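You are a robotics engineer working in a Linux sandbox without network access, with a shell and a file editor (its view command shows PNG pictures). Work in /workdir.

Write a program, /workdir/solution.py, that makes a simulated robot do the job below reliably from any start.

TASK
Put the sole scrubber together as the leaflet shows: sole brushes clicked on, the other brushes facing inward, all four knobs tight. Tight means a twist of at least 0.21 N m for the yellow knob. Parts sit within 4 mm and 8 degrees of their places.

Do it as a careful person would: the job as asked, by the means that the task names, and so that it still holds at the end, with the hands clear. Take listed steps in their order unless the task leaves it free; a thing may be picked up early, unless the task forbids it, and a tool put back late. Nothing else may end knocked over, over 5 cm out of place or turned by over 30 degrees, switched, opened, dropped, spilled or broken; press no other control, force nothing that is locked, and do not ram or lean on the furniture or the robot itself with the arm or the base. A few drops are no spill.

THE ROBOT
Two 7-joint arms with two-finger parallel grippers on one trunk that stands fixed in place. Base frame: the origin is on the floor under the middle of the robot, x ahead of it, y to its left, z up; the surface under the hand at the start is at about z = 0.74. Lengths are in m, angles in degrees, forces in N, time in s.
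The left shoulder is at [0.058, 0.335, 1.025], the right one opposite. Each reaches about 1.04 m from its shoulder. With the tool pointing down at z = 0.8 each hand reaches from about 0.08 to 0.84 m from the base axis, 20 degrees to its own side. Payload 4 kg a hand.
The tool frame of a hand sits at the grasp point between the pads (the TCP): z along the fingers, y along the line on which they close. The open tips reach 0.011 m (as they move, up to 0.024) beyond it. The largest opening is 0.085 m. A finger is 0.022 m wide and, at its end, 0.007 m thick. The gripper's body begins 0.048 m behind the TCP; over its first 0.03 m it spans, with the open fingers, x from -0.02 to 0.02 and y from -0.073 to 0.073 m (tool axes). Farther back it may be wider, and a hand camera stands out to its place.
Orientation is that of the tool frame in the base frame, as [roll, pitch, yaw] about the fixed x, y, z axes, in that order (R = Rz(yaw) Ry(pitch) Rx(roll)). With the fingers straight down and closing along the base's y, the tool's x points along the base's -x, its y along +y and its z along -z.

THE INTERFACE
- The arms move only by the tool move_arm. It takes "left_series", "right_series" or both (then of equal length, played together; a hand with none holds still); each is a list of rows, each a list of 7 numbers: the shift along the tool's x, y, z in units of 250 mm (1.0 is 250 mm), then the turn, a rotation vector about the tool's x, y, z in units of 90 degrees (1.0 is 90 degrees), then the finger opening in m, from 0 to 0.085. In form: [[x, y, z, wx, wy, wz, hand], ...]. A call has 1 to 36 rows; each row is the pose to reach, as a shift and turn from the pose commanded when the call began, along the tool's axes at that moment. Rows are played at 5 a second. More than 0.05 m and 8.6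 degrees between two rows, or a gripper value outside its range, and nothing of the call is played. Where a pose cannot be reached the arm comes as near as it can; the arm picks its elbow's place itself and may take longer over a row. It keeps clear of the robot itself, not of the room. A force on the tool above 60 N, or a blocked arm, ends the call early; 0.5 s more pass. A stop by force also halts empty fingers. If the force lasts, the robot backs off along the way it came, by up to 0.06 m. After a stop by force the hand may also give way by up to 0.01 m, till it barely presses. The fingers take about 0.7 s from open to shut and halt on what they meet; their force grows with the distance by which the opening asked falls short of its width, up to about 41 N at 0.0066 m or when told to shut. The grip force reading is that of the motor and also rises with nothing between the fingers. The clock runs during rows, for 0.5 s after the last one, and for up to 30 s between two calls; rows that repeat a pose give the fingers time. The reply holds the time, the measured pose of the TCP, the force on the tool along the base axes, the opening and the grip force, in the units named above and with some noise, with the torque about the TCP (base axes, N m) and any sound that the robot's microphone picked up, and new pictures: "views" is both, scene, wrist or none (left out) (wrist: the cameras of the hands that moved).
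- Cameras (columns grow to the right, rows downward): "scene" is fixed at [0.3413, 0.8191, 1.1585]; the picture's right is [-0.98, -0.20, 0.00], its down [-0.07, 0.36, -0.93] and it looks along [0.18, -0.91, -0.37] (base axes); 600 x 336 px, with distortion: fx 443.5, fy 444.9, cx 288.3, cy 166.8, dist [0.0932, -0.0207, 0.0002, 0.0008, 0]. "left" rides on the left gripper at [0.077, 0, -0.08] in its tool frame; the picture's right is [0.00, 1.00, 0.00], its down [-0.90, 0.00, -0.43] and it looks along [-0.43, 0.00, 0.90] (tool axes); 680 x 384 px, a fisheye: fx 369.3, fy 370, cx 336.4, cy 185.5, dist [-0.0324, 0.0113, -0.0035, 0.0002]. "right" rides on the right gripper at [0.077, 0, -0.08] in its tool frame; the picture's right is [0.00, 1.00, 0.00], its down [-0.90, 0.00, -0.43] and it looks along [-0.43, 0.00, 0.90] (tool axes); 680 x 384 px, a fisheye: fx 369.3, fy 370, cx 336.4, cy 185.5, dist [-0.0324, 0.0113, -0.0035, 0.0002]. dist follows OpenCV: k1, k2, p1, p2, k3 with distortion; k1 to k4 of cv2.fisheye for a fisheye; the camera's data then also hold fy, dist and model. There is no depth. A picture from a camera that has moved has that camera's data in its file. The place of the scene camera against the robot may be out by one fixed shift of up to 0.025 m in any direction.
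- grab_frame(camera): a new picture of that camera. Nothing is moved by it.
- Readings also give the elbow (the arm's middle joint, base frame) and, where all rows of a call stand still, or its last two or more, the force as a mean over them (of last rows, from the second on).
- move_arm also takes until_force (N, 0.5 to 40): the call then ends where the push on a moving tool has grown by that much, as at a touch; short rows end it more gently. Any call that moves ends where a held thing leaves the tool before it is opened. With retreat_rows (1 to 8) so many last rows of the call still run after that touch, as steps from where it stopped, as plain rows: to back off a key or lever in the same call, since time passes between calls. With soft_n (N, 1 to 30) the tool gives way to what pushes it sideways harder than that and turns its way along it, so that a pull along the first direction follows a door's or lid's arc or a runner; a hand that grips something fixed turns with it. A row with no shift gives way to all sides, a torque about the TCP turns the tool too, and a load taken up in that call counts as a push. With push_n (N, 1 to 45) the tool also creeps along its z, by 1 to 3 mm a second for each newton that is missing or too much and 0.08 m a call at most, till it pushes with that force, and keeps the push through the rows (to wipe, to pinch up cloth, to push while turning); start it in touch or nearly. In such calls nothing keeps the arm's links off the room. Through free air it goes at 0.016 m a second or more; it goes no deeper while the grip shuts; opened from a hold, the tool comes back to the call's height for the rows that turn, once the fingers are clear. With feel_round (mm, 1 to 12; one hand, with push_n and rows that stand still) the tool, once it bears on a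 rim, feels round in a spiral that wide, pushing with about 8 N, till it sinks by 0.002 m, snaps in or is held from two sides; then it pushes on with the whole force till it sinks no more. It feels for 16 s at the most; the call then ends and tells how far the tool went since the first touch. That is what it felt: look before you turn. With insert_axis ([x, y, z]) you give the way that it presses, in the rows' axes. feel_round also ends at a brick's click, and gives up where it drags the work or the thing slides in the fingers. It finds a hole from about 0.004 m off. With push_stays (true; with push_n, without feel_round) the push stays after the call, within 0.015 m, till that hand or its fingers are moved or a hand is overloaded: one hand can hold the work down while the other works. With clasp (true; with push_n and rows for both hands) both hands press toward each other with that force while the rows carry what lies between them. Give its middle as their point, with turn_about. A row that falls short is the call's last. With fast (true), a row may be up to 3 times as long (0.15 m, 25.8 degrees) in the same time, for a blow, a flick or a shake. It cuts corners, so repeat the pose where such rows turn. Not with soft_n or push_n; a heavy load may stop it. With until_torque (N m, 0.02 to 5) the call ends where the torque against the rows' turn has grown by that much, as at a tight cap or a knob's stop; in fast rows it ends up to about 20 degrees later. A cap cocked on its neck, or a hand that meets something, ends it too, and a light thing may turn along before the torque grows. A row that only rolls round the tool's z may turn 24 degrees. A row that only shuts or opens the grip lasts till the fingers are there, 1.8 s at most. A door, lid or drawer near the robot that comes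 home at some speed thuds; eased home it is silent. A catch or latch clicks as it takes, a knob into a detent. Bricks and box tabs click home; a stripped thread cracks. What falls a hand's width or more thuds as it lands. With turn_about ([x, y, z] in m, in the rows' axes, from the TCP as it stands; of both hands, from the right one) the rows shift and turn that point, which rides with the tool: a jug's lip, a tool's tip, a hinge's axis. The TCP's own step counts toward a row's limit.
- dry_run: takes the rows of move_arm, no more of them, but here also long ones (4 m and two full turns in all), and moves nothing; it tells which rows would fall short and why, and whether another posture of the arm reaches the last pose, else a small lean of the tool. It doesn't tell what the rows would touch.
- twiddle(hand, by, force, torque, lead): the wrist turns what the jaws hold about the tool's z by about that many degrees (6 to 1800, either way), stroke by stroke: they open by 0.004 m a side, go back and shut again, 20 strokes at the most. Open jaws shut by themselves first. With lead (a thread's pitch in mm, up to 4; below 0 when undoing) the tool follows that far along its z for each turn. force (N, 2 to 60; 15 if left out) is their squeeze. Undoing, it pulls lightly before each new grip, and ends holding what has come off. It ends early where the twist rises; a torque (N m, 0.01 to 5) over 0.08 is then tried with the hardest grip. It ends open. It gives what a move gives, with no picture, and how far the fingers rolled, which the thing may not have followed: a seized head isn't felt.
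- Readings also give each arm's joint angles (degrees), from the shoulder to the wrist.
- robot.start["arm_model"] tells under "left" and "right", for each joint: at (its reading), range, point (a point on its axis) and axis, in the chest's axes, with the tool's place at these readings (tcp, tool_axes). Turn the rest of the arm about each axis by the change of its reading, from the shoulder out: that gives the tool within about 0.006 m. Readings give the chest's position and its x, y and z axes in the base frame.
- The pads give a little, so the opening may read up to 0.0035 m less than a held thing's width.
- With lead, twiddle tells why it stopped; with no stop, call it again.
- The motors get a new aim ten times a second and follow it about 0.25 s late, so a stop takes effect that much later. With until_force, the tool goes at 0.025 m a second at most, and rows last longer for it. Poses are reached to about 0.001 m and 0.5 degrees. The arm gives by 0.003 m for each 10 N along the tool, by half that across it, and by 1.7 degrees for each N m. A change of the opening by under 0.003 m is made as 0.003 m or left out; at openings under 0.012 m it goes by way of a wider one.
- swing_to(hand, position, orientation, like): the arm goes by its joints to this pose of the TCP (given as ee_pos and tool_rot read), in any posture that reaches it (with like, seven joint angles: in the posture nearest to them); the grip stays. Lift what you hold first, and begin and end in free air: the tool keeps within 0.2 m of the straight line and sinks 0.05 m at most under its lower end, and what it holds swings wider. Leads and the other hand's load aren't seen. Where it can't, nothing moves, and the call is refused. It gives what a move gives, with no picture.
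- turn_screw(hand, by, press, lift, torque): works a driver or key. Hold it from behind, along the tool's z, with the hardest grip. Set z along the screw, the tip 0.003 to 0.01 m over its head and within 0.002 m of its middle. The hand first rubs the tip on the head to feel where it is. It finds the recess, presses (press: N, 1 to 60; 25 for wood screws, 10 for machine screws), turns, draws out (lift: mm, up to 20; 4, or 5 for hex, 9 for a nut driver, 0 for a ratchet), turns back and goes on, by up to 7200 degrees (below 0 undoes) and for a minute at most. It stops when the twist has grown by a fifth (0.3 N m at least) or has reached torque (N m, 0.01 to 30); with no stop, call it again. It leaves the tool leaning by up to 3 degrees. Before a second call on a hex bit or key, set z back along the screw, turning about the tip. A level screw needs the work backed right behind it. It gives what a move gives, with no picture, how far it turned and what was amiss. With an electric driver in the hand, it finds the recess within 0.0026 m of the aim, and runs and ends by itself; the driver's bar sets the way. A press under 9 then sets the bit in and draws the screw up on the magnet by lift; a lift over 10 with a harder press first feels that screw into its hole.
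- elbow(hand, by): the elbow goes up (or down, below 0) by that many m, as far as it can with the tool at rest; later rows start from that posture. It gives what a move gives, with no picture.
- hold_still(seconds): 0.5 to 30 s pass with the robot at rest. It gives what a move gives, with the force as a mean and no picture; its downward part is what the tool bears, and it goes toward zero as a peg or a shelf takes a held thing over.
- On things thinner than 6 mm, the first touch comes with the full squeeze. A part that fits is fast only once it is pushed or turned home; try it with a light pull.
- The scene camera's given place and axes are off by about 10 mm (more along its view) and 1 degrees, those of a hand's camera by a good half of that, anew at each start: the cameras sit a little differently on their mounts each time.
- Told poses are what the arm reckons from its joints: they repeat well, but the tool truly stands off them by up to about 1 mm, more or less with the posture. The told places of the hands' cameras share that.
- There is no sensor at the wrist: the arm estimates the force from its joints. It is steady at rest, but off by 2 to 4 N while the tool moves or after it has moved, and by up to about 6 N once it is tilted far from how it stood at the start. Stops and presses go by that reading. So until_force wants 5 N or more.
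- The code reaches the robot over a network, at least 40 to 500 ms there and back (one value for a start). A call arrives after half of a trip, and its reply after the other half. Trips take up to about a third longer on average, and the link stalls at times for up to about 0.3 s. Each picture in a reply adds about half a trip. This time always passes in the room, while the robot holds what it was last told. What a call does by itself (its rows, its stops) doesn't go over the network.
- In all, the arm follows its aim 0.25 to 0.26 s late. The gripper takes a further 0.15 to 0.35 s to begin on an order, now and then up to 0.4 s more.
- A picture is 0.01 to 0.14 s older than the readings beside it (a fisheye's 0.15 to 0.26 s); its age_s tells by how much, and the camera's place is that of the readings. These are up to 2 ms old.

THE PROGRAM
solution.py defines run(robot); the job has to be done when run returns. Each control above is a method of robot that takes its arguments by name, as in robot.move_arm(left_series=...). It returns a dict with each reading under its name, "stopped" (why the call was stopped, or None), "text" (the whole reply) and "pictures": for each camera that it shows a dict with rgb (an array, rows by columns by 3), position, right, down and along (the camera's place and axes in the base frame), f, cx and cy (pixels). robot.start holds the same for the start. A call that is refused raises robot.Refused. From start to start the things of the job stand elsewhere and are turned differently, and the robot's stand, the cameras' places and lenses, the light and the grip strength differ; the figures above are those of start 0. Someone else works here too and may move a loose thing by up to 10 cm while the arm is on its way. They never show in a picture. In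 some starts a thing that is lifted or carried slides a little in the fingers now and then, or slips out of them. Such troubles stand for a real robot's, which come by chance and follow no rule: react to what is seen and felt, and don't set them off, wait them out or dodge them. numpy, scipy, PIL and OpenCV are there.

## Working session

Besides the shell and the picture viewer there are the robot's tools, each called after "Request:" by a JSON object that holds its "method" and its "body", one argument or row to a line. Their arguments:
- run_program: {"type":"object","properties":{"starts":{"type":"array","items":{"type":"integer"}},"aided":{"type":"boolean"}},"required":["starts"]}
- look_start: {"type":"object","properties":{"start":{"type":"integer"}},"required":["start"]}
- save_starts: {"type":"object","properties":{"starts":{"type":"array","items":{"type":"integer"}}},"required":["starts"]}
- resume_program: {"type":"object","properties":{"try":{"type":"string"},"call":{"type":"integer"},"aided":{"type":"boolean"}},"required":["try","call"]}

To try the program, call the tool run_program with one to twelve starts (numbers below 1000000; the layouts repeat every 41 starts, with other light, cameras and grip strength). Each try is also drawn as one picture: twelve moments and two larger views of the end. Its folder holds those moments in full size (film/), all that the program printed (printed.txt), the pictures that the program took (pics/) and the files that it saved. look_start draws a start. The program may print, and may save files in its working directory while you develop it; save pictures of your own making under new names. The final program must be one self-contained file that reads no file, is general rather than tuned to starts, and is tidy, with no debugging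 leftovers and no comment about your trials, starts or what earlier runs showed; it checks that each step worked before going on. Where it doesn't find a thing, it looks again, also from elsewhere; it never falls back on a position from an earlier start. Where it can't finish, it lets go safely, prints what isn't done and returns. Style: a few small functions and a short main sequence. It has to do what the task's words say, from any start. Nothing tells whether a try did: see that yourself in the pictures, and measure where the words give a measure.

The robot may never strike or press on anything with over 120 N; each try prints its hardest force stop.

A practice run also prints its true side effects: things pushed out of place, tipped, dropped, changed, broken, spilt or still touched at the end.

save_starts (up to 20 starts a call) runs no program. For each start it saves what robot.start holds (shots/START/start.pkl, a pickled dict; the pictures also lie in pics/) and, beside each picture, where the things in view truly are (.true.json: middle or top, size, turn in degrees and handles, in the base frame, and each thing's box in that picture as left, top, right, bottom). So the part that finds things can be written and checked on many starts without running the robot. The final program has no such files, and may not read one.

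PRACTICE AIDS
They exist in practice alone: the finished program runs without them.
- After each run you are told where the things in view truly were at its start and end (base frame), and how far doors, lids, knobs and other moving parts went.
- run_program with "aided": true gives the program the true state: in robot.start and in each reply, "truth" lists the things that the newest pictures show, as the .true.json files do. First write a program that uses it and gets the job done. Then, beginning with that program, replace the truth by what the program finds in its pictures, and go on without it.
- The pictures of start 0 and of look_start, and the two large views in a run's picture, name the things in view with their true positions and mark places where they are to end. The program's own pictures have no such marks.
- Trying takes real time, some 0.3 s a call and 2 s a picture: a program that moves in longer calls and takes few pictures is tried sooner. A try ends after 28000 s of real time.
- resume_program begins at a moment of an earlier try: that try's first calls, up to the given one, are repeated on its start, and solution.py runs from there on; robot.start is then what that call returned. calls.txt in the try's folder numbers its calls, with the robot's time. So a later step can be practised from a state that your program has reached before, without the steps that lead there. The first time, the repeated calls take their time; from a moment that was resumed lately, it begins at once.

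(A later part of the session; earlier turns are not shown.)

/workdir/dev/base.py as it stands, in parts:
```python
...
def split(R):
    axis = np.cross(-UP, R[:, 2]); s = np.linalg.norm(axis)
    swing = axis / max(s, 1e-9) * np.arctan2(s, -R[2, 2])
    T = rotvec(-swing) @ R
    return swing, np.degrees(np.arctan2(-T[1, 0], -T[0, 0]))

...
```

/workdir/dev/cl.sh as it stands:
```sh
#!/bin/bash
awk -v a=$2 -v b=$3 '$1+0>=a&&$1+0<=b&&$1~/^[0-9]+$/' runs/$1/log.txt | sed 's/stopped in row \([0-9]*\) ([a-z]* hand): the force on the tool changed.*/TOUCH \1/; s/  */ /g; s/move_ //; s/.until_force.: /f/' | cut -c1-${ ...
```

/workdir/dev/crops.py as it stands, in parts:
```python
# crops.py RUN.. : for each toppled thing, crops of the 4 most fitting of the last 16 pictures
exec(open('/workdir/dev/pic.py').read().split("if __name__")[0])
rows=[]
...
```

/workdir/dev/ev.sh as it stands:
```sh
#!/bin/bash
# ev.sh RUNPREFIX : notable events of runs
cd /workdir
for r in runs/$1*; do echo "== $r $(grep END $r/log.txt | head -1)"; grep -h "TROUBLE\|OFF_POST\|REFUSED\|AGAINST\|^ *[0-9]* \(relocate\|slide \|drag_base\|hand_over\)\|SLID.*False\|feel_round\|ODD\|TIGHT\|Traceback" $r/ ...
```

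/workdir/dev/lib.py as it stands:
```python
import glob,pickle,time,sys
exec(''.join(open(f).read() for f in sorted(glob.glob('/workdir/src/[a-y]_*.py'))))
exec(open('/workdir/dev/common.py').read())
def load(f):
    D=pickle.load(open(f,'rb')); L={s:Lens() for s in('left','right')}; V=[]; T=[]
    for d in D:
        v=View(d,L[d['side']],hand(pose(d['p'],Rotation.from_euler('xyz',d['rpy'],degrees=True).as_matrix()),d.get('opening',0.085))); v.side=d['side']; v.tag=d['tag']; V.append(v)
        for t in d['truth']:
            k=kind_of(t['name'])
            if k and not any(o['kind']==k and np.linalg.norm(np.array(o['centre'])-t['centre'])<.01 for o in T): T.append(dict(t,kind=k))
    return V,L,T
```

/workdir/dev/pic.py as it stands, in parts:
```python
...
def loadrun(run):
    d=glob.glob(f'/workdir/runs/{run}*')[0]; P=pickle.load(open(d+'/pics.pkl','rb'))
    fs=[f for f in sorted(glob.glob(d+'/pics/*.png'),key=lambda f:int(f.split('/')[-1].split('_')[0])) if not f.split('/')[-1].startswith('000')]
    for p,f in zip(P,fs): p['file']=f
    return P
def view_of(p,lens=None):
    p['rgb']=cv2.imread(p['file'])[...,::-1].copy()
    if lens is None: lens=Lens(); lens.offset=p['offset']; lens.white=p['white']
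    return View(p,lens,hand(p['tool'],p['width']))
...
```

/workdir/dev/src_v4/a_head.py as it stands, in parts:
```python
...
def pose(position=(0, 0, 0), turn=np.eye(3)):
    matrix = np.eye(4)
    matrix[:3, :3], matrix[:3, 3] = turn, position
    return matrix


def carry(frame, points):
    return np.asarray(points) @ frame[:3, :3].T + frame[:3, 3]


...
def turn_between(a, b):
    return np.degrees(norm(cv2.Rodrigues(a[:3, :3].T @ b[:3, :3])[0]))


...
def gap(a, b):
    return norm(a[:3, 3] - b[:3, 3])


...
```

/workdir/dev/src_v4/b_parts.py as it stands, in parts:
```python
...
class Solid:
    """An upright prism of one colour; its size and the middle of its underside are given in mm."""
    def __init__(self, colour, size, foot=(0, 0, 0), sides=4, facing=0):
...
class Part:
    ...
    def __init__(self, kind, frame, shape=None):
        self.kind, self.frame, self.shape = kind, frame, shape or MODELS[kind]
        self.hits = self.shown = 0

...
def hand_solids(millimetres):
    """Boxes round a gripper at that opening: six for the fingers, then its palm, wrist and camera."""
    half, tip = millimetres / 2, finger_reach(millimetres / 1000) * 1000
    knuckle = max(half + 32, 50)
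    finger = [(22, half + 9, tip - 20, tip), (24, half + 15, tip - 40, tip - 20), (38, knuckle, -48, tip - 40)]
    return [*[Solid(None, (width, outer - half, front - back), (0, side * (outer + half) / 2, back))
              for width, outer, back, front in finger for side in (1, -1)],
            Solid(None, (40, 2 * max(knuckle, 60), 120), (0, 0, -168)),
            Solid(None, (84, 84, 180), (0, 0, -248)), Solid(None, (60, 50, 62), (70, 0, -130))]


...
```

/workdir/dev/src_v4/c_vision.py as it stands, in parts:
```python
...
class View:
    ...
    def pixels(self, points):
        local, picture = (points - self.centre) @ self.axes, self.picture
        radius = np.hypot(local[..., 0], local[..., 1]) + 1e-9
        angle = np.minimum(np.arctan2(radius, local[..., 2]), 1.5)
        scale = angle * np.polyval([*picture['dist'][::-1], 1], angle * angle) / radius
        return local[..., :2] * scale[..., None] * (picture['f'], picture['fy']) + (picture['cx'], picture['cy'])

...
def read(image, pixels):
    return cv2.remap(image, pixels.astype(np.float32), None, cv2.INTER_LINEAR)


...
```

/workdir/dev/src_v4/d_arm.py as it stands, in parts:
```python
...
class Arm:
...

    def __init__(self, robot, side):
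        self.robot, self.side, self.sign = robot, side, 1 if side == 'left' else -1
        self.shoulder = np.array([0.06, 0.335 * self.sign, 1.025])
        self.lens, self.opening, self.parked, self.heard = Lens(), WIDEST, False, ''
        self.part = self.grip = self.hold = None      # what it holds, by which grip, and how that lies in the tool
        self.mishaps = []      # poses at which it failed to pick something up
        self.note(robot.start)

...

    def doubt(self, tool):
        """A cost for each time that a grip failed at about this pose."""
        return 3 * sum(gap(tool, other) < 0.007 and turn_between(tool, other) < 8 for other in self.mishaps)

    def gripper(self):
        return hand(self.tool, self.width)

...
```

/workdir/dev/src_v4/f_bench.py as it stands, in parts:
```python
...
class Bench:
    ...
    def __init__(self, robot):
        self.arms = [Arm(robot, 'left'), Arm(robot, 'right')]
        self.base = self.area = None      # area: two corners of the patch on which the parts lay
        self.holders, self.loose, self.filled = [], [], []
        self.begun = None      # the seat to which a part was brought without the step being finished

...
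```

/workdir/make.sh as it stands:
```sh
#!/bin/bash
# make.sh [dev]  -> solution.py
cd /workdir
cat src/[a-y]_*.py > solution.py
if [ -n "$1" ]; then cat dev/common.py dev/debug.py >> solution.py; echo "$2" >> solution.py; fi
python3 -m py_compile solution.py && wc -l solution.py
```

```bash
cd /workdir && dev/cl.sh 045_start56 1078 1083 60 | grep look; cat dev/pic.py | head -30; grep -A3 "STOCK" runs/045_start56/log.txt | tail -4
```

```text
 1078 #493 look l pic113
 1082 #496 look l pic114
# pic.py RUN idx... : overlays of the believed things on the program's pictures -> dev/a.png
exec(open('/workdir/dev/lib.py').read())
def loadrun(run):
    d=glob.glob(f'/workdir/runs/{run}*')[0]; P=pickle.load(open(d+'/pics.pkl','rb'))
    fs=[f for f in sorted(glob.glob(d+'/pics/*.png'),key=lambda f:int(f.split('/')[-1].split('_')[0])) if not f.split('/')[-1].startswith('000')]
    for p,f in zip(P,fs): p['file']=f
    return P
def view_of(p,lens=None):
    p['rgb']=cv2.imread(p['file'])[...,::-1].copy()
    if lens is None: lens=Lens(); lens.offset=p['offset']; lens.white=p['white']
    return View(p,lens,hand(p['tool'],p['width']))
def things_of(p): return [Part(k,f.copy()) for k,f in p['things']]
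def truths_of(p): return [true_part(dict(t,kind=kind_of(t['name']))) for t in p['truth'] or [] if kind_of(t['name'])]
if __name__=='__main__' and sys.argv[0].endswith('pic.py'):
    P=loadrun(sys.argv[1]); ims=[]; raw='-r' in sys.argv; idx=[int(a) for a in sys.argv[2:] if a[0]!='-']
    for i in idx:
        v=view_of(P[i]); z=2 if len(idx)==1 else 1
        im=overlay(v,[] if raw else things_of(P[i]),z).copy(); cv2.putText(im,str(i),(5,16),0,0.5,(0,0,255),1); ims.append(im)
    c=1 if len(ims)==1 else 2
    while len(ims)%c: ims.append(ims[0]*0)
    cv2.imwrite('/workdir/dev/a.png',np.vstack([np.hstack(ims[i:i+c]) for i in range(0,len(ims),c)]))
  1731 STOCK real 2015 cpu 242 
        base [ 0.624 -0.055  0.792] 1.0,-0.4,0.0 y-0 t0 m0.89/2123 
        holder [0.563 0.165 0.75 ] nan,nan,nan ynan tnan m0.83/499 
        knob [ 0.475 -0.117  0.75 ] 0.0,-0.7,0.0 y1 t0 m0.95/492 
```

```bash
cd /workdir && python3 dev/pic.py 045_start56 113 114
```

```text
(no output)
```

View /workdir/dev/a.png

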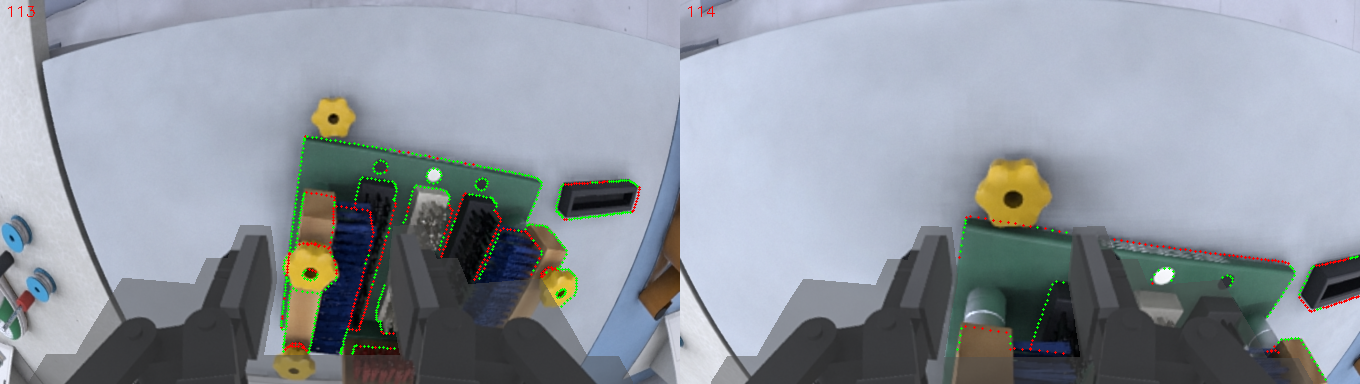

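```bash
cd /workdir && ls runs/045_start56/film | head -14 | paste -sd' '; python3 - <<'E'
import cv2,numpy as np,json
im=cv2.imread('/workdir/start0/pics/000_scene.png'); 
import glob
fs=sorted(glob.glob('/workdir/runs/045_start56/film/*scene*') or glob.glob('/workdir/runs/045_start56/film/*.png'))
print(len(fs), cv2.imread(fs[0]).shape)
ims=[cv2.imread(f) for f in fs[-6:]]
h,w=ims[0].shape[:2]
cv2.imwrite('/workdir/dev/a.png',np.vstack([np.hstack([cv2.resize(i[:, w//5:w*4//5],None,fx=1.15,fy=1.15) for i in ims[k:k+3]]) for k in (0,3)]))
E
```

```text
00_0s.png 01_47s.png 02_120s.png 03_169s.png 04_249s.png 05_427s.png 06_611s.png 07_935s.png 08_1102s.png 09_1291s.png 10_1595s.png 11_1779s.png
12 (400, 640, 3)
```

View /workdir/dev/a.png

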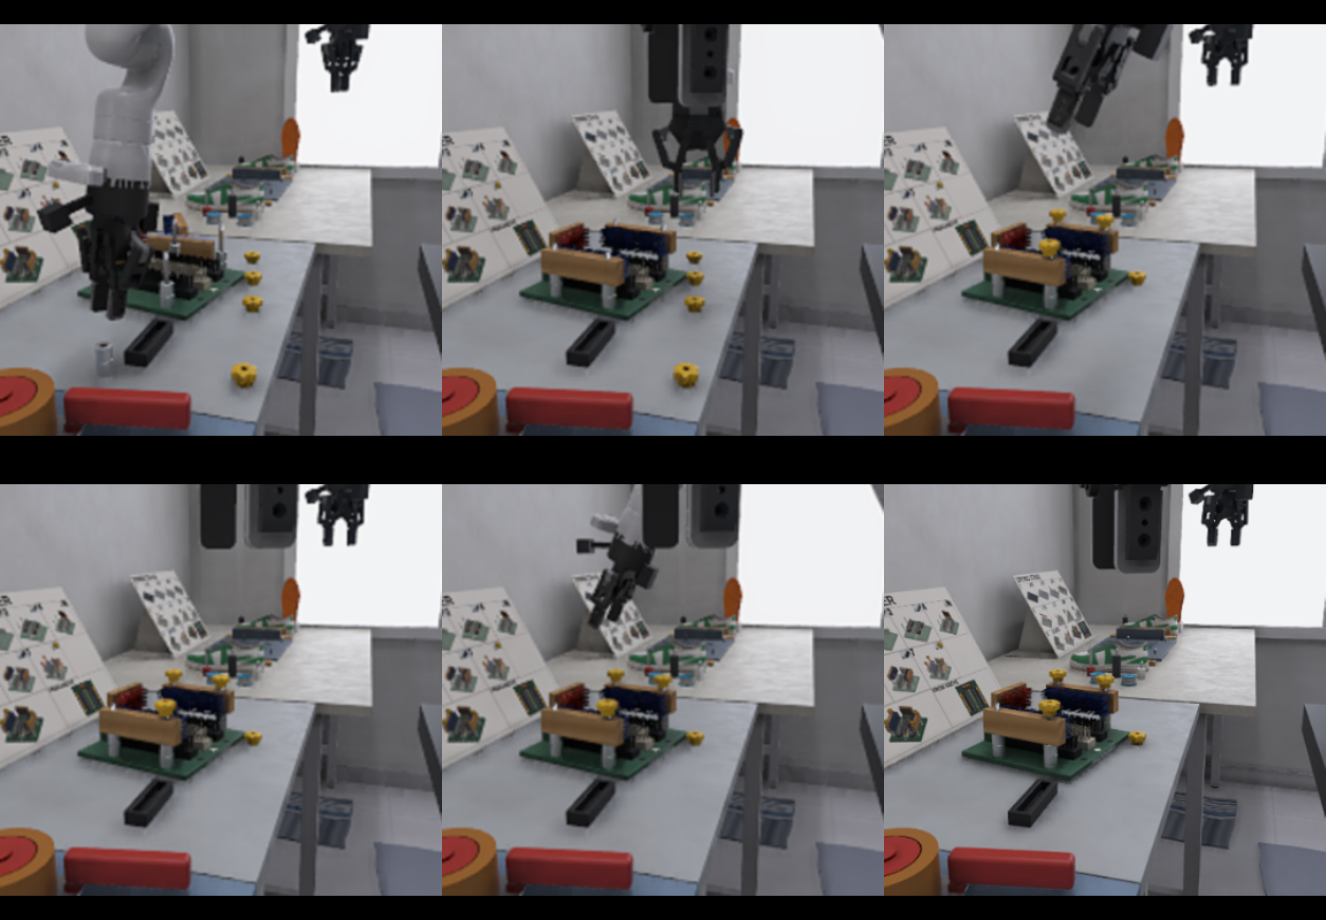

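```bash
cd /workdir && grep -A7 " show " runs/045_start58/log.txt | head -9 | cut -c1-110; grep -A12 " show " runs/045_start59/log.txt | grep "look\|swing\|move" | head -12 | cut -c1-90
```

```text
   205 show right
   209    #96 move_ r  [0.5803, -0.0302, 0.9903] [-158, 0, 0] w 0.0318 F [0, 0, 0] J [10, -29, -8]  
   212    #97 swing l  [0.5763, 0.1091, 1.0873] [135, 0, 0] w 0.0374 F [-4, 4, 3] J [0, -46, 11]  
   212    #98 look l pic22
   212 CHECK toe brush moved 1.9 0.7,0.8,-1.0 y-0 t-0 m0.62/121 
   212 INHAND before -0.8,0.5,-0.3 y-0 t0 m0.82/133 
   215    #99 swing l  [0.359, 0.5007, 1.0998] [180, 0, 30] w 0.0374 F [0, 0, 0] J [6, -1, 1]  
   219    #100 move_ r  [0.6687, -0.0886, 0.9493] [-180, -10, 85] w 0.0318 F [-1, 0, 0] J [-2, -8, 69]  
   238    #104 move_ l  [0.5793, 0.0297, 0.9908] [158, 0, 0] w 0.0853 F [0, 0, -1] J [22, 
   242    #105 swing r  [0.5872, -0.1085, 1.1161] [-135, 0, 0] w 0.0853 F [-2, -1, 1] J [-
   242    #106 look r pic24
   242 CHECK toe brush moved 1.8 -1.4,-0.2,-1.3 y1 t0 m0.82/115 
   245    #107 swing r  [0.3594, -0.4998, 1.1003] [180, 0, -30] w 0.0853 F [0, -1, 0] J [3
   248    #108 move_ l  [0.5329, -0.0112, 1.0224] [137, -14, -34] w 0.0853 F [2, 0, -2] J 
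   250    #109 move_ r  [0.3599, -0.4995, 1.1002] [180, 0, -30] w 0.0421 F [0, -1, 0] J [3
   253    #110 swing r  [0.511, -0.252, 1.1374] [-135, 0, -20] w 0.0421 F [0, -2, 1] J [-2
   255    #111 move_ r  [0.5176, -0.1394, 1.1228] [-135, 0, -20] w 0.0421 F [0, -2, 0] J [
   255    #112 look r pic25
   255 CHECK toe brush moved 1.1 -1.3,-0.6,-1.0 y-0 t0 m0.82/128 
   272    #121 swing l  [0.3597, 0.5006, 1.0998] [180, 0, 30] w 0.0853 F [1, 0, 0] J [5, 0
```

```bash
cd /workdir && cat > dev/t15.py <<'E'
exec(open('/workdir/dev/pic.py').read().split("if __name__")[0])
P=loadrun('045_start58'); v=view_of(P[22])
T=pose((0.5803,-0.0302,0.9903),Rotation.from_euler('xyz',[-158,0,0],degrees=True).as_matrix())
im=np.clip((v.picture['rgb'][...,::-1]/255.)**0.5*255,0,255).astype(np.uint8); z=2; im=cv2.resize(im,None,fx=z,fy=z,interpolation=cv2.INTER_CUBIC)
for x in range(-80,81,20):
    pts=v.pixels(carry(T,np.array([[x,0,k] for k in range(-180,1,10)])/1000))*z; cv2.polylines(im,[pts.astype(np.int32)],0,(0,255,0),1); cv2.putText(im,str(x),tuple(pts[-3].astype(int)),0,.4,(0,0,255))
for k in range(-180,1,20):
    pts=v.pixels(carry(T,np.array([[x,0,k] for x in range(-80,81,10)])/1000))*z; cv2.polylines(im,[pts.astype(np.int32)],0,(0,255,0),1); cv2.putText(im,str(k),tuple(pts[0].astype(int)),0,.4,(0,0,255))
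cv2.imwrite('/workdir/dev/a.png',im[:560,250:1100]); print(carry(inv(T),v.centre))
E
python3 dev/t15.py
```

```text
[ 0.0743 -0.2405 -0.0684]
```

View /workdir/dev/a.png

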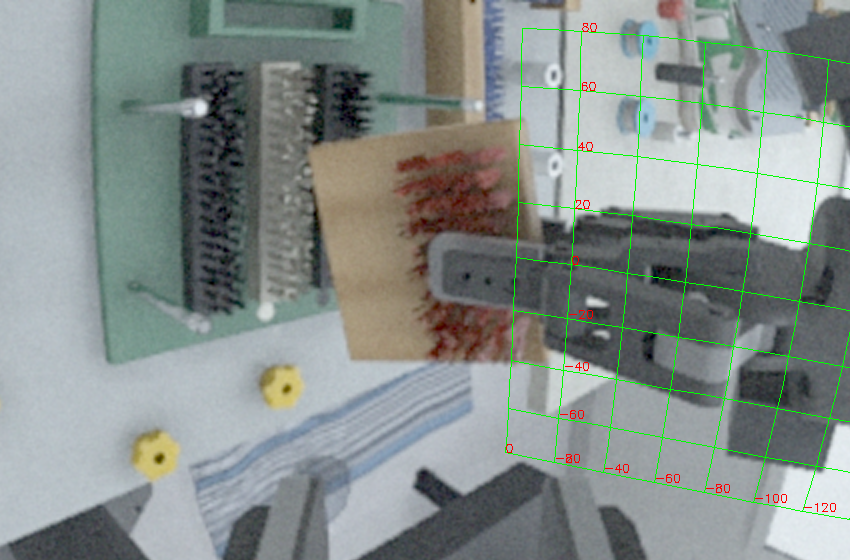

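```bash
cd /workdir && python3 - <<'E'
p='src/b_parts.py'; s=open(p).read()
s=s.replace('''six for the fingers, then its palm, wrist and camera."""''','''six for the fingers, then its palm, wrist, camera and plug."""''')
old='''            Solid(None, (84, 84, 180), (0, 0, -248)), Solid(None, (60, 50, 62), (70, 0, -130))]'''
new='''            Solid(None, (84, 84, 180), (0, 0, -248)), Solid(None, (60, 50, 62), (70, 0, -130)),
            Solid(None, (24, 46, 46), (-50, 0, -127))]'''
assert old in s
open(p,'w').write(s.replace(old,new))
p='src/d_arm.py'; s=open(p).read()
s=s.replace("def __init__(self, robot, side):","def __init__(self, robot, side, mishaps):")
s=s.replace("self.mishaps = []      # poses at which it failed to pick something up","self.mishaps = mishaps      # poses at which either arm failed to pick something up")
old=s[s.index('    def doubt'):s.index('    def gripper')]
new='''    def doubt(self, tool):
        """A cost if a grip has failed at about this pose, which is infinite after the second time."""
        count = sum(gap(tool, other) < 0.007 and turn_between(tool, other) < 8 for other in self.mishaps)
        return 3 * count if count < 2 else np.inf

'''
open(p,'w').write(s.replace(old,new))
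p='src/f_bench.py'; s=open(p).read()
s=s.replace("        self.arms = [Arm(robot, 'left'), Arm(robot, 'right')]","        mishaps = []\n        self.arms = [Arm(robot, side, mishaps) for side in ('left', 'right')]")
open(p,'w').write(s)
E
grep -n "Arm(" dev/*.py | grep -v "^dev/t[0-9]" | cut -c1-140; sed -n 1,200p dev/sim.py | tail -32 | cut -c1-220
```

```text
dev/base.py:121:    return st, Arm(robot, 'left', st), Arm(robot, 'right', st)
dev/e_knob.py:6:    arm=Arm(robot,'left'); arm.opening=0.019
dev/e_side.py:5:    arm=Arm(robot,'right'); arm.opening=0.038
dev/e_side2.py:5:    arm=Arm(robot,'right'); arm.opening=0.038
dev/e_swing.py:2:    arm=Arm(robot,'left'); arm.opening=0.02
    goal=w.frame@inv(arm.hold); bench.send(arm,goal); arm.move(arm.above(goal,HOVER)); arm.feel(goal); arm.let_go(.012); arm.move(backed(arm.tool,.03)); arm.rise(); bench.loose.append(place); return place
show=check_in_hand=lambda *a:None
def wrap(name,f):
    g=globals()[name]
    def h(*a): O.append(f(*a)); return g(*a)
    globals()[name]=h
sh=lambda k:k.split()[0]
wrap('drag_base',lambda b,s:'DRAG%.0f'%(norm(s)*100)); wrap('hand_over',lambda b,g,p:'pass:'+sh(g.part.kind))
def slide(bench,part,d,arm,first):
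    O.append('SLIDE:%s(%.0f,p%.0f)'%(sh(part.kind),norm(d)*1000,180-tilt(first))); part.frame=shifted(part.frame,d)
def scenario(s,top):
    P=[true_part(dict(t,kind=kind_of(t['name']))) for t in TT(s) if kind_of(t['name'])]
    b=B[0]=Bench(Fake); b.base=[p for p in P if p.kind==BASE][0]; b.holders=[p for p in P if p.kind==HOLDER]; b.loose=[p for p in P if p.kind not in(BASE,HOLDER)]
    M=np.array([t.middle[:2] for t in b.things]); b.area=np.maximum(M.min(0), (0, -0.36)), np.minimum(M.max(0) + (0.03, 0.02), (0.73, 0.36)); rng=np.random.default_rng(s)
    try:
        bring_base_near(b)
        if top:
            k=[k for k in RESTS if top.split('/')[0] in k][0]; rest=RESTS[k][int(top.split('/')[1])]
            while b.unfilled[0].kind!=k: fill_next_seat(b)
            O.clear(); C=[p for p in b.loose if p.kind==k]; p=C[rng.integers(len(C))]; b.loose.remove(p)
            for i in range(3000):
                q=resting(k,rot(UP,heading(p.frame)+(rng.normal()*25 if k not in(KNOB,SLEEVE) else rng.uniform(0,360))+180*rng.integers(2))@rest.turn,p.middle+rng.normal(size=3)*.03)
                if 0.0<q.distance(points_near(q.middle,b.things))<TIGHT and q.corners[:,0].min()>b.area[0][0]-.04: break
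            b.loose.append(q); O.append(str(q.middle[:2].round(2)))
        while b.unfilled and not (top and not any(x.kind==k for x in b.unfilled)): fill_next_seat(b)
    except Trouble as t: O.append('TROUBLE %s'%t)
    except Exception: O.append(traceback.format_exc()[-160:].replace("\n"," "))
import os; TIGHT=float(os.environ.get('TIGHT',1))
args=sys.argv[1:]; tops=[a for a in args if '/' in a] or [None]; S=[int(a) for a in args if '/' not in a] or range(30)
for top in tops:
  for s in S:
    O.clear(); t0=time.time(); scenario(s,top); print(top or '',s,*O,'%.0fs'%(time.time()-t0),flush=True)
```

```bash
cd /workdir && ./make.sh >/dev/null; nproc; (timeout 550 python3 dev/sim.py $(seq 0 9) > dev/s0.txt 2>&1 &  timeout 550 python3 dev/sim.py $(seq 10 19) > dev/s1.txt 2>&1 & timeout 550 python3 dev/sim.py $(seq 20 29) > dev/s2.txt 2>&1; wait); cat dev/s[012].txt | cut -c1-130 | paste -sd'|'
```

```text
2
 0 pass:toe 11s| 1 DRAG5 pass:toe 14s| 2 pass:toe 11s| 3 move:black(t0,p30) pass:toe move:knob(t0,p10) 13s| 4 DRAG1 pass:toe 9s| 5 DRAG2 move:black(t0,p0) 17s| 6 move:knob(t0,p20) 10s| 7 DRAG3 pass:toe 10s| 8 9s| 9 pass:toe 11s| 10 move:sleeve(t0,p0) move:sleeve(t0,p0) move:sleeve(t0,p0) move:knob(t0,p0) DRAG8 pass:toe 31s| 11 DRAG4 move:side(t0,p0) 13s| 12 move:knob(t0,p0) DRAG2 11s| 13 pass:toe 9s| 14 move:sleeve(t0,p0) move:knob(t0,p0) DRAG4 pass:toe move:knob(t0,p10) 19s| 15 DRAG4 pass:toe move:knob(t0,p10) 12s| 16 pass:toe 10s| 17 10s| 18 pass:toe move:side(t0,p0) 8s| 19 6s| 20 9s| 21 move:black(t0,p20) 14s| 22 10s| 23 move:knob(t0,p0) DRAG4 move:sleeve(t0,p30) move:toe(t0,p20) move:side(t0,p0) 24s| 24 pass:toe 12s| 25 9s| 26 DRAG1 10s| 27 DRAG3 pass:toe 9s| 28 10s| 29 pass:toe move:side(t0,p10) move:knob(t0,p10) 11s
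```

```bash
cd /workdir && ./make.sh dev "QUICK[0]=True; ATTEMPTS=8"
```

```text
1692 solution.py
```

Request:
{"method": "run_program", "body": {
  "starts": [66,67,68,70,97,92,83,85],
  "aided": true
}}

```text
start 66: the program ran to its end; ended at 1192 s after 502 calls; force stops 0; side effects: none; picture: runs/046_start66/film.png
truly, at the start (base frame, m): scrubber base middle [0.622, -0.014, 0.792], turned -87.0 degrees; red toe brush middle [0.554, 0.215, 0.786], turned -90.0 degrees; blue side brush middle [0.722, -0.196, 0.76], turned -75.0 degrees; blue side brush middle [0.652, -0.307, 0.76], turned -69.0 degrees; spacer sleeve middle [0.428, 0.227, 0.759], turned 84.0 degrees; spacer sleeve middle [0.439, -0.105, 0.759], turned 59.0 degrees; spacer sleeve middle [0.584, -0.168, 0.759], turned 154.0 degrees; spacer sleeve middle [0.472, 0.032, 0.759], turned -111.0 degrees; black sole brush middle [0.726, 0.143, 0.758], turned -91.0 degrees; cream sole brush middle [0.67, 0.278, 0.758], turned 97.0 degrees; black sole brush middle [0.728, 0.207, 0.758], turned -90.0 degrees; yellow knob middle [0.441, 0.124, 0.75], turned -55.0 degrees; yellow knob middle [0.48, 0.198, 0.75], turned -37.0 degrees; yellow knob middle [0.504, -0.24, 0.75], turned 167.0 degrees; yellow knob middle [0.443, -0.294, 0.75], turned 173.0 degrees; lace spool middle [0.585, -0.49, 0.752], turned 90.0 degrees
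truly, at the end (base frame, m): scrubber base middle [0.622, -0.014, 0.792], turned -87.0 degrees; red toe brush middle [0.705, -0.009, 0.8], turned -87.0 degrees; blue side brush middle [0.614, -0.095, 0.813], turned 93.0 degrees; blue side brush middle [0.606, 0.065, 0.813], turned -87.0 degrees; spacer sleeve middle [0.553, 0.077, 0.774], turned -5.0 degrees; spacer sleeve middle [0.657, 0.082, 0.774], turned 64.0 degrees; spacer sleeve middle [0.668, -0.106, 0.773], turned -53.0 degrees; spacer sleeve middle [0.564, -0.112, 0.774], turned -17.0 degrees; black sole brush middle [0.612, -0.062, 0.772], turned -87.0 degrees; cream sole brush middle [0.61, -0.015, 0.772], turned 93.0 degrees; black sole brush middle [0.608, 0.032, 0.772], turned -87.0 degrees; yellow knob middle [0.553, 0.076, 0.85], turned 3.0 degrees; yellow knob middle [0.657, 0.082, 0.85], turned -57.0 degrees; yellow knob middle [0.667, -0.106, 0.85], turned -177.0 degrees; yellow knob middle [0.563, -0.112, 0.85], turned 2.0 degrees; brown carton right bottom flap middle [0.508, 0.62, 0.744], turned to -0.0 degrees (shut 90.0, open 0.0)
truly, parts that move: brown carton right bottom flap turns from 90 (shut) to 0 (open) degrees: -0 at the start, -0 to -0 on the way, -0 at the end; brown carton back bottom flap turns from 90 (shut) to 0 (open) degrees: 0 at the start, 0 to 0 on the way, 0 at the end
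the black sole brush slipped out of the fingers
the side brush slipped out of the fingers
the fingers did not close on the knob as they should
The scrubber is together.

start 67: the program ran to its end; ended at 777 s after 367 calls; force stops 0; side effects: none; picture: runs/046_start67/film.png
truly, at the start (base frame, m): scrubber base middle [0.68, -0.013, 0.792], turned -87.0 degrees; red toe brush middle [0.554, 0.215, 0.786], turned -90.0 degrees; blue side brush middle [0.648, -0.183, 0.76], turned 94.0 degrees; blue side brush middle [0.735, -0.343, 0.76], turned 4.0 degrees; spacer sleeve middle [0.503, 0.15, 0.759], turned -38.0 degrees; spacer sleeve middle [0.426, 0.293, 0.759], turned -59.0 degrees; spacer sleeve middle [0.486, 0.097, 0.759], turned -77.0 degrees; spacer sleeve middle [0.5, -0.242, 0.759], turned -77.0 degrees; black sole brush middle [0.696, 0.15, 0.758], turned -88.0 degrees; cream sole brush middle [0.727, 0.288, 0.758], turned -83.0 degrees; black sole brush middle [0.699, 0.207, 0.758], turned -82.0 degrees; yellow knob middle [0.469, 0.041, 0.75], turned 76.0 degrees; yellow knob middle [0.448, 0.24, 0.75], turned -13.0 degrees; yellow knob middle [0.466, -0.044, 0.75], turned 57.0 degrees; yellow knob middle [0.511, -0.152, 0.75], turned -36.0 degrees; red tape gun middle [0.597, 0.424, 0.769], turned 10.0 degrees
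truly, at the end (base frame, m): scrubber base middle [0.658, -0.015, 0.792], turned -87.0 degrees; red toe brush middle [0.741, -0.012, 0.8], turned -87.0 degrees; blue side brush middle [0.65, -0.095, 0.813], turned 93.0 degrees; blue side brush middle [0.642, 0.065, 0.813], turned -87.0 degrees; spacer sleeve middle [0.693, 0.08, 0.773], turned 144.0 degrees; spacer sleeve middle [0.589, 0.077, 0.774], turned -52.0 degrees; spacer sleeve middle [0.703, -0.106, 0.773], turned 165.0 degrees; spacer sleeve middle [0.599, -0.111, 0.773], turned -98.0 degrees; black sole brush middle [0.648, -0.062, 0.772], turned -87.0 degrees; cream sole brush middle [0.646, -0.015, 0.772], turned -88.0 degrees; black sole brush middle [0.644, 0.032, 0.772], turned -87.0 degrees; yellow knob middle [0.702, -0.107, 0.85], turned -57.0 degrees; yellow knob middle [0.589, 0.076, 0.85], turned 3.0 degrees; yellow knob middle [0.693, 0.081, 0.85], turned 62.0 degrees; yellow knob middle [0.599, -0.112, 0.85], turned -177.0 degrees; brown carton right bottom flap middle [0.508, 0.62, 0.744], turned to -0.0 degrees (shut 90.0, open 0.0)
truly, parts that move: brown carton right bottom flap turns from 90 (shut) to 0 (open) degrees: -0 at the start, -0 to -0 on the way, -0 at the end
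The scrubber is together.

start 68: the program ran to its end; ended at 902 s after 398 calls; force stops 0; side effects: none; picture: runs/046_start68/film.png
truly, at the start (base frame, m): scrubber base middle [0.697, 0.017, 0.792], turned -95.0 degrees; red toe brush middle [0.534, 0.204, 0.756], turned 41.0 degrees; blue side brush middle [0.769, -0.169, 0.76], turned 71.0 degrees; blue side brush middle [0.703, -0.301, 0.76], turned -128.0 degrees; spacer sleeve middle [0.48, 0.034, 0.759], turned 132.0 degrees; spacer sleeve middle [0.548, -0.164, 0.759], turned 90.0 degrees; spacer sleeve middle [0.523, -0.014, 0.759], turned 93.0 degrees; spacer sleeve middle [0.647, -0.153, 0.759], turned 161.0 degrees; black sole brush middle [0.743, 0.182, 0.758], turned -91.0 degrees; cream sole brush middle [0.631, 0.351, 0.758], turned -94.0 degrees; black sole brush middle [0.8, 0.282, 0.758], turned -92.0 degrees; yellow knob middle [0.671, 0.233, 0.75], turned -85.0 degrees; yellow knob middle [0.491, 0.327, 0.75], turned -51.0 degrees; yellow knob middle [0.496, -0.193, 0.75], turned 9.0 degrees; yellow knob middle [0.593, -0.266, 0.75], turned 177.0 degrees; red tape gun middle [0.647, 0.474, 0.769], turned 10.0 degrees
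truly, at the end (base frame, m): scrubber base middle [0.665, 0.02, 0.792], turned -95.0 degrees; red toe brush middle [0.748, 0.013, 0.8], turned -95.0 degrees; blue side brush middle [0.647, -0.059, 0.813], turned 85.0 degrees; blue side brush middle [0.66, 0.1, 0.813], turned -95.0 degrees; spacer sleeve middle [0.609, 0.118, 0.773], turned 38.0 degrees; spacer sleeve middle [0.593, -0.069, 0.773], turned 55.0 degrees; spacer sleeve middle [0.713, 0.11, 0.774], turned -1.0 degrees; spacer sleeve middle [0.697, -0.078, 0.773], turned 66.0 degrees; black sole brush middle [0.657, 0.068, 0.772], turned -95.0 degrees; cream sole brush middle [0.653, 0.021, 0.772], turned -95.0 degrees; black sole brush middle [0.649, -0.026, 0.772], turned -95.0 degrees; yellow knob middle [0.712, 0.11, 0.85], turned -125.0 degrees; yellow knob middle [0.609, 0.119, 0.85], turned -65.0 degrees; yellow knob middle [0.594, -0.069, 0.85], turned -4.0 degrees; yellow knob middle [0.697, -0.077, 0.85], turned 175.0 degrees; short white post middle [0.615, -0.51, 0.764], turned 90.0 degrees
truly, parts that move: brown carton right bottom flap turns from 90 (shut) to 0 (open) degrees: -0 at the start, -0 to -0 on the way, -0 at the end; brown carton back bottom flap turns from 90 (shut) to 0 (open) degrees: 0 at the start, 0 to 0 on the way, 0 at the end
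The scrubber is together.

start 70: the program ran to its end; ended at 1021 s after 488 calls; force stops 0; side effects: none; picture: runs/046_start70/film.png
truly, at the start (base frame, m): scrubber base middle [0.669, -0.034, 0.792], turned -88.0 degrees; red toe brush middle [0.42, 0.191, 0.756], turned -85.0 degrees; blue side brush middle [0.636, -0.203, 0.76], turned -93.0 degrees; blue side brush middle [0.519, -0.346, 0.76], turned -45.0 degrees; spacer sleeve middle [0.46, 0.295, 0.759], turned 5.0 degrees; spacer sleeve middle [0.466, -0.108, 0.759], turned -76.0 degrees; spacer sleeve middle [0.521, -0.225, 0.759], turned -175.0 degrees; spacer sleeve middle [0.636, -0.32, 0.759], turned -175.0 degrees; black sole brush middle [0.74, 0.128, 0.758], turned -99.0 degrees; cream sole brush middle [0.685, 0.282, 0.758], turned -80.0 degrees; black sole brush middle [0.709, 0.198, 0.758], turned -101.0 degrees; yellow knob middle [0.507, 0.242, 0.75], turned 140.0 degrees; yellow knob middle [0.51, 0.038, 0.75], turned 94.0 degrees; yellow knob middle [0.793, -0.21, 0.75], turned 90.0 degrees; yellow knob middle [0.473, -0.185, 0.75], turned 177.0 degrees; lace spool middle [0.585, -0.49, 0.752], turned 90.0 degrees
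truly, at the end (base frame, m): scrubber base middle [0.657, -0.037, 0.792], turned -88.0 degrees; red toe brush middle [0.738, -0.035, 0.8], turned -88.0 degrees; blue side brush middle [0.642, 0.043, 0.813], turned -88.0 degrees; blue side brush middle [0.647, -0.117, 0.813], turned 92.0 degrees; spacer sleeve middle [0.59, 0.055, 0.773], turned -85.0 degrees; spacer sleeve middle [0.7, -0.129, 0.773], turned -163.0 degrees; spacer sleeve middle [0.694, 0.059, 0.773], turned -142.0 degrees; spacer sleeve middle [0.596, -0.134, 0.774], turned 155.0 degrees; black sole brush middle [0.647, -0.084, 0.772], turned -88.0 degrees; cream sole brush middle [0.645, -0.037, 0.772], turned -88.0 degrees; black sole brush middle [0.644, 0.01, 0.772], turned -88.0 degrees; yellow knob middle [0.59, 0.055, 0.85], turned 61.0 degrees; yellow knob middle [0.7, -0.129, 0.85], turned 62.0 degrees; yellow knob middle [0.694, 0.059, 0.85], turned 61.0 degrees; yellow knob middle [0.596, -0.133, 0.85], turned -178.0 degrees; brown carton right bottom flap middle [0.508, 0.62, 0.744], turned to -0.0 degrees (shut 90.0, open 0.0)
truly, parts that move: brown carton right bottom flap turns from 90 (shut) to 0 (open) degrees: -0 at the start, -0 to -0 on the way, -0 at the end
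the sleeve is not where it was
The scrubber is together.

start 97: the program ran to its end; ended at 894 s after 432 calls; force stops 0; side effects: none; picture: runs/046_start97/film.png
truly, at the start (base frame, m): scrubber base middle [0.668, -0.073, 0.792], turned -100.0 degrees; red toe brush middle [0.494, 0.242, 0.756], turned -90.0 degrees; blue side brush middle [0.658, -0.248, 0.76], turned -93.0 degrees; blue side brush middle [0.729, -0.392, 0.76], turned 25.0 degrees; spacer sleeve middle [0.594, 0.241, 0.759], turned -101.0 degrees; spacer sleeve middle [0.46, 0.057, 0.759], turned 127.0 degrees; spacer sleeve middle [0.455, -0.304, 0.759], turned 43.0 degrees; spacer sleeve middle [0.469, -0.355, 0.759], turned -73.0 degrees; black sole brush middle [0.677, 0.108, 0.758], turned -90.0 degrees; cream sole brush middle [0.699, 0.214, 0.758], turned -87.0 degrees; black sole brush middle [0.724, 0.162, 0.758], turned -85.0 degrees; yellow knob middle [0.475, -0.116, 0.75], turned 180.0 degrees; yellow knob middle [0.417, 0.218, 0.75], turned -55.0 degrees; yellow knob middle [0.502, -0.236, 0.75], turned 149.0 degrees; yellow knob middle [0.452, 0.001, 0.75], turned -135.0 degrees; lace spool middle [0.585, -0.54, 0.752], turned 90.0 degrees
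truly, at the end (base frame, m): scrubber base middle [0.624, -0.055, 0.792], turned -102.0 degrees; red toe brush middle [0.705, -0.074, 0.8], turned -102.0 degrees; blue side brush middle [0.629, 0.025, 0.813], turned -102.0 degrees; blue side brush middle [0.596, -0.131, 0.813], turned 78.0 degrees; spacer sleeve middle [0.683, 0.029, 0.774], turned -174.0 degrees; spacer sleeve middle [0.581, 0.051, 0.774], turned 115.0 degrees; spacer sleeve middle [0.541, -0.133, 0.773], turned -149.0 degrees; spacer sleeve middle [0.642, -0.156, 0.773], turned -114.0 degrees; black sole brush middle [0.602, -0.099, 0.773], turned -102.0 degrees; cream sole brush middle [0.612, -0.053, 0.772], turned -102.0 degrees; black sole brush middle [0.622, -0.007, 0.772], turned -102.0 degrees; yellow knob middle [0.683, 0.028, 0.85], turned -73.0 degrees; yellow knob middle [0.581, 0.05, 0.85], turned -12.0 degrees; yellow knob middle [0.541, -0.134, 0.85], turned 107.0 degrees; yellow knob middle [0.643, -0.156, 0.85], turned 49.0 degrees; brown carton right bottom flap middle [0.508, 0.57, 0.744], turned to -0.0 degrees (shut 90.0, open 0.0)
truly, parts that move: brown carton right bottom flap turns from 90 (shut) to 0 (open) degrees: -0 at the start, -0 to -0 on the way, -0 at the end; brown carton back bottom flap turns from 90 (shut) to 0 (open) degrees: 0 at the start, 0 to 0 on the way, 0 at the end
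The scrubber is together.

start 92: the program ran to its end; ended at 1030 s after 468 calls; force stops 0; side effects: none; picture: runs/046_start92/film.png
truly, at the start (base frame, m): scrubber base middle [0.737, -0.02, 0.792], turned -94.0 degrees; red toe brush middle [0.591, 0.286, 0.757], turned 174.0 degrees; blue side brush middle [0.731, -0.214, 0.76], turned -98.0 degrees; blue side brush middle [0.775, -0.327, 0.76], turned -116.0 degrees; spacer sleeve middle [0.557, -0.12, 0.759], turned -62.0 degrees; spacer sleeve middle [0.538, 0.086, 0.759], turned -83.0 degrees; spacer sleeve middle [0.57, -0.009, 0.759], turned 163.0 degrees; spacer sleeve middle [0.571, 0.141, 0.759], turned -76.0 degrees; black sole brush middle [0.731, 0.141, 0.758], turned -84.0 degrees; cream sole brush middle [0.784, 0.284, 0.758], turned 103.0 degrees; black sole brush middle [0.749, 0.204, 0.758], turned -90.0 degrees; yellow knob middle [0.488, 0.11, 0.75], turned 159.0 degrees; yellow knob middle [0.498, 0.198, 0.75], turned -33.0 degrees; yellow knob middle [0.522, 0.002, 0.75], turned -172.0 degrees; yellow knob middle [0.517, -0.183, 0.75], turned 103.0 degrees; red tape gun middle [0.647, 0.424, 0.769], turned 10.0 degrees
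truly, at the end (base frame, m): scrubber base middle [0.654, -0.022, 0.792], turned -92.0 degrees; red toe brush middle [0.737, -0.026, 0.8], turned -93.0 degrees; blue side brush middle [0.638, -0.101, 0.813], turned 88.0 degrees; blue side brush middle [0.646, 0.059, 0.813], turned -92.0 degrees; spacer sleeve middle [0.594, 0.075, 0.773], turned -157.0 degrees; spacer sleeve middle [0.586, -0.114, 0.774], turned -118.0 degrees; spacer sleeve middle [0.69, -0.117, 0.773], turned 71.0 degrees; spacer sleeve middle [0.698, 0.071, 0.774], turned 11.0 degrees; black sole brush middle [0.644, 0.026, 0.772], turned 88.0 degrees; cream sole brush middle [0.642, -0.021, 0.772], turned 87.0 degrees; black sole brush middle [0.64, -0.068, 0.772], turned -92.0 degrees; yellow knob middle [0.698, 0.07, 0.85], turned 178.0 degrees; yellow knob middle [0.594, 0.075, 0.85], turned -3.0 degrees; yellow knob middle [0.586, -0.113, 0.85], turned 117.0 degrees; yellow knob middle [0.69, -0.117, 0.85], turned -63.0 degrees; brown carton right bottom flap middle [0.558, 0.62, 0.744], turned to -0.0 degrees (shut 90.0, open 0.0)
truly, parts that move: brown carton right bottom flap turns from 90 (shut) to 0 (open) degrees: -0 at the start, -0 to -0 on the way, -0 at the end
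The scrubber is together.

start 83: the program ran to its end; ended at 923 s after 442 calls; force stops 0; side effects: none; picture: runs/046_start83/film.png
truly, at the start (base frame, m): scrubber base middle [0.622, 0.027, 0.792], turned -170.0 degrees; red toe brush middle [0.458, 0.226, 0.757], turned -172.0 degrees; blue side brush middle [0.637, -0.157, 0.76], turned -91.0 degrees; blue side brush middle [0.631, -0.259, 0.76], turned 76.0 degrees; spacer sleeve middle [0.427, -0.007, 0.759], turned -18.0 degrees; spacer sleeve middle [0.401, -0.107, 0.759], turned 128.0 degrees; spacer sleeve middle [0.531, -0.135, 0.759], turned -1.0 degrees; spacer sleeve middle [0.374, 0.2, 0.759], turned 34.0 degrees; black sole brush middle [0.66, 0.199, 0.758], turned -88.0 degrees; cream sole brush middle [0.619, 0.314, 0.758], turned 98.0 degrees; black sole brush middle [0.642, 0.252, 0.758], turned -83.0 degrees; yellow knob middle [0.43, 0.339, 0.75], turned 26.0 degrees; yellow knob middle [0.37, 0.343, 0.75], turned 171.0 degrees; yellow knob middle [0.51, -0.217, 0.75], turned 22.0 degrees; yellow knob middle [0.407, 0.105, 0.75], turned 27.0 degrees; red tape gun middle [0.547, 0.474, 0.769], turned 10.0 degrees
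truly, at the end (base frame, m): scrubber base middle [0.582, 0.022, 0.792], turned -158.0 degrees; red toe brush middle [0.614, -0.055, 0.8], turned -158.0 degrees; blue side brush middle [0.652, 0.062, 0.813], turned -158.0 degrees; blue side brush middle [0.503, 0.002, 0.813], turned 22.0 degrees; spacer sleeve middle [0.645, 0.116, 0.774], turned 31.0 degrees; spacer sleeve middle [0.47, 0.044, 0.773], turned -8.0 degrees; spacer sleeve middle [0.51, -0.052, 0.773], turned -4.0 degrees; black sole brush middle [0.534, 0.015, 0.772], turned -158.0 degrees; cream sole brush middle [0.577, 0.033, 0.772], turned 23.0 degrees; black sole brush middle [0.621, 0.05, 0.772], turned -158.0 degrees; yellow knob middle [0.644, 0.116, 0.85], turned -68.0 degrees; yellow knob middle [0.684, 0.02, 0.85], turned -68.0 degrees; yellow knob middle [0.471, 0.045, 0.85], turned -7.0 degrees; yellow knob middle [0.51, -0.051, 0.85], turned 172.0 degrees; short white post middle [0.515, -0.51, 0.764], turned 90.0 degrees; red tape gun middle [0.547, 0.474, 0.769], turned 10.0 degrees
the side brush slipped out of the fingers
The scrubber is together.

start 85: the program ran to its end; ended at 1444 s after 640 calls; force stops 0; side effects: none; picture: runs/046_start85/film.png
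truly, at the start (base frame, m): scrubber base middle [0.628, -0.02, 0.792], turned -90.0 degrees; red toe brush middle [0.45, -0.013, 0.756], turned -75.0 degrees; blue side brush middle [0.731, -0.299, 0.76], turned 159.0 degrees; blue side brush middle [0.604, -0.32, 0.76], turned -31.0 degrees; spacer sleeve middle [0.455, 0.078, 0.759], turned 128.0 degrees; spacer sleeve middle [0.467, -0.122, 0.759], turned 3.0 degrees; spacer sleeve middle [0.454, -0.268, 0.759], turned -34.0 degrees; spacer sleeve middle [0.694, -0.184, 0.759], turned 38.0 degrees; black sole brush middle [0.783, -0.087, 0.758], turned 173.0 degrees; cream sole brush middle [0.689, 0.273, 0.758], turned 77.0 degrees; black sole brush middle [0.696, 0.179, 0.758], turned -113.0 degrees; yellow knob middle [0.441, 0.173, 0.75], turned -27.0 degrees; yellow knob middle [0.493, 0.238, 0.75], turned -57.0 degrees; yellow knob middle [0.6, -0.184, 0.75], turned -141.0 degrees; yellow knob middle [0.471, -0.218, 0.75], turned 178.0 degrees; red tape gun middle [0.597, 0.424, 0.769], turned 10.0 degrees
truly, at the end (base frame, m): scrubber base middle [0.628, -0.02, 0.792], turned -90.0 degrees; red toe brush middle [0.711, -0.021, 0.8], turned -90.0 degrees; blue side brush middle [0.617, -0.099, 0.813], turned 90.0 degrees; blue side brush middle [0.615, 0.06, 0.813], turned -90.0 degrees; spacer sleeve middle [0.668, 0.074, 0.773], turned 9.0 degrees; spacer sleeve middle [0.564, 0.075, 0.774], turned 16.0 degrees; spacer sleeve middle [0.564, -0.113, 0.773], turned 146.0 degrees; spacer sleeve middle [0.668, -0.114, 0.773], turned 38.0 degrees; black sole brush middle [0.616, -0.067, 0.772], turned -90.0 degrees; cream sole brush middle [0.616, -0.02, 0.772], turned 90.0 degrees; black sole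 brush middle [0.616, 0.027, 0.772], turned -90.0 degrees; yellow knob middle [0.668, -0.114, 0.85], turned -179.0 degrees; yellow knob middle [0.564, 0.074, 0.85], turned -60.0 degrees; yellow knob middle [0.668, 0.074, 0.85], turned 61.0 degrees; yellow knob middle [0.564, -0.114, 0.85], turned -180.0 degrees; brown carton right bottom flap middle [0.508, 0.62, 0.744], turned to -0.0 degrees (shut 90.0, open 0.0)
truly, parts that move: brown carton right bottom flap turns from 90 (shut) to 0 (open) degrees: -0 at the start, -0 to -0 on the way, -0 at the end
the black sole brush is not where it was
the black sole brush slipped out of the fingers
the sleeve slipped out of the fingers
the side brush slipped out of the fingers
The scrubber is together.
```

```bash
cd /workdir; dev/ev.sh 046 | sed 's/ [0-9]* round8|//g; s/ [0-9]* round30|//g; s/ ODD red toe[^|]*|//g; s/CHECK \([a-z ]*\) moved 0.0/CHK \1/g' | cut -c1-800; dev/ev.sh 045 | grep -o "[0-9]* SLID[^|]*\|== runs/[0-9a-z_]*" | paste -sd' '
```

```text
== runs/046_start66   1192 END real 1161 cpu 134
 167 TROUBLE the black sole brush slipped out of the fingers| 642 TROUBLE the side brush slipped out of the fingers| 853 TROUBLE the fingers did not close on the knob as they should| 1069 OFF_POST| 1120 OFF_POST| 1128 round8
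== runs/046_start67    777 END real 748 cpu 30
 66 drag_base| 255 CHK base 0.9,-0.2,0.0 y-1 t0 m0.07/55 AGAINST| 655 OFF_POST| 665 round8
== runs/046_start68    901 END real 845 cpu 31
 102 drag_base| 279 hand_over left| 692 OFF_POST| 759 OFF_POST| 826 OFF_POST| 833 round8
== runs/046_start70   1020 END real 1004 cpu 76
 95 drag_base| 258 hand_over right| 312 CHK base 2.7,1.5,0.0 y-1 t0 m0.37/27 AGAINST| 346 CHK sleeve 1.1,-67.5,-0.5 y0 t0 m0.00/12 AGAINST| 346 TROUBLE the sleeve is not where it was| 686 relocate side brush base| 799 OFF_POST| 866 OFF_POST| 917 OFF_POST| 936 relocate knob base
== runs/046_start83    922 END real 889 cpu 80
 94 drag_base| 250 hand_over right| 505 TROUBLE the side brush slipped out of the fingers| 721 round8
== runs/046_start85   1444 END real 1352 cpu 199
 157 relocate black sole brush base| 172 CHK black sole brush 11.7,-73.7,0.0 y-3 t0 m0.00/87 AGAINST| 172 TROUBLE the black sole brush is not where it was| 318 relocate black sole brush base| 394 TROUBLE the black sole brush slipped out of the fingers| 592 hand_over left| 668 SLID toe brush False [-0.8 0.9 15.9] turn 1.0| 724 TROUBLE the sleeve slipped out of the fingers| 1032 TROUBLE the side brush slipped out of the fingers| 1362 relocate knob base
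== runs/046_start92   1030 END real 981 cpu 45
 100 relocate knob base| 139 relocate sleeve base| 172 relocate sleeve base| 206 relocate sleeve base| 246 drag_base| 429 hand_over left| 844 OFF_POST| 956 OFF_POST| 963 round8
== runs/046_start97    894 END real 930 cpu 91
 163 drag_base| 336 hand_over left| 694 OFF_POST| 742 OFF_POST| 821 relocate knob base
== runs/045_start56 == runs/045_start58 == runs/045_start59 == runs/045_start60 == runs/045_start61 == runs/045_start62 == runs/045_start64 == runs/045_start65
```

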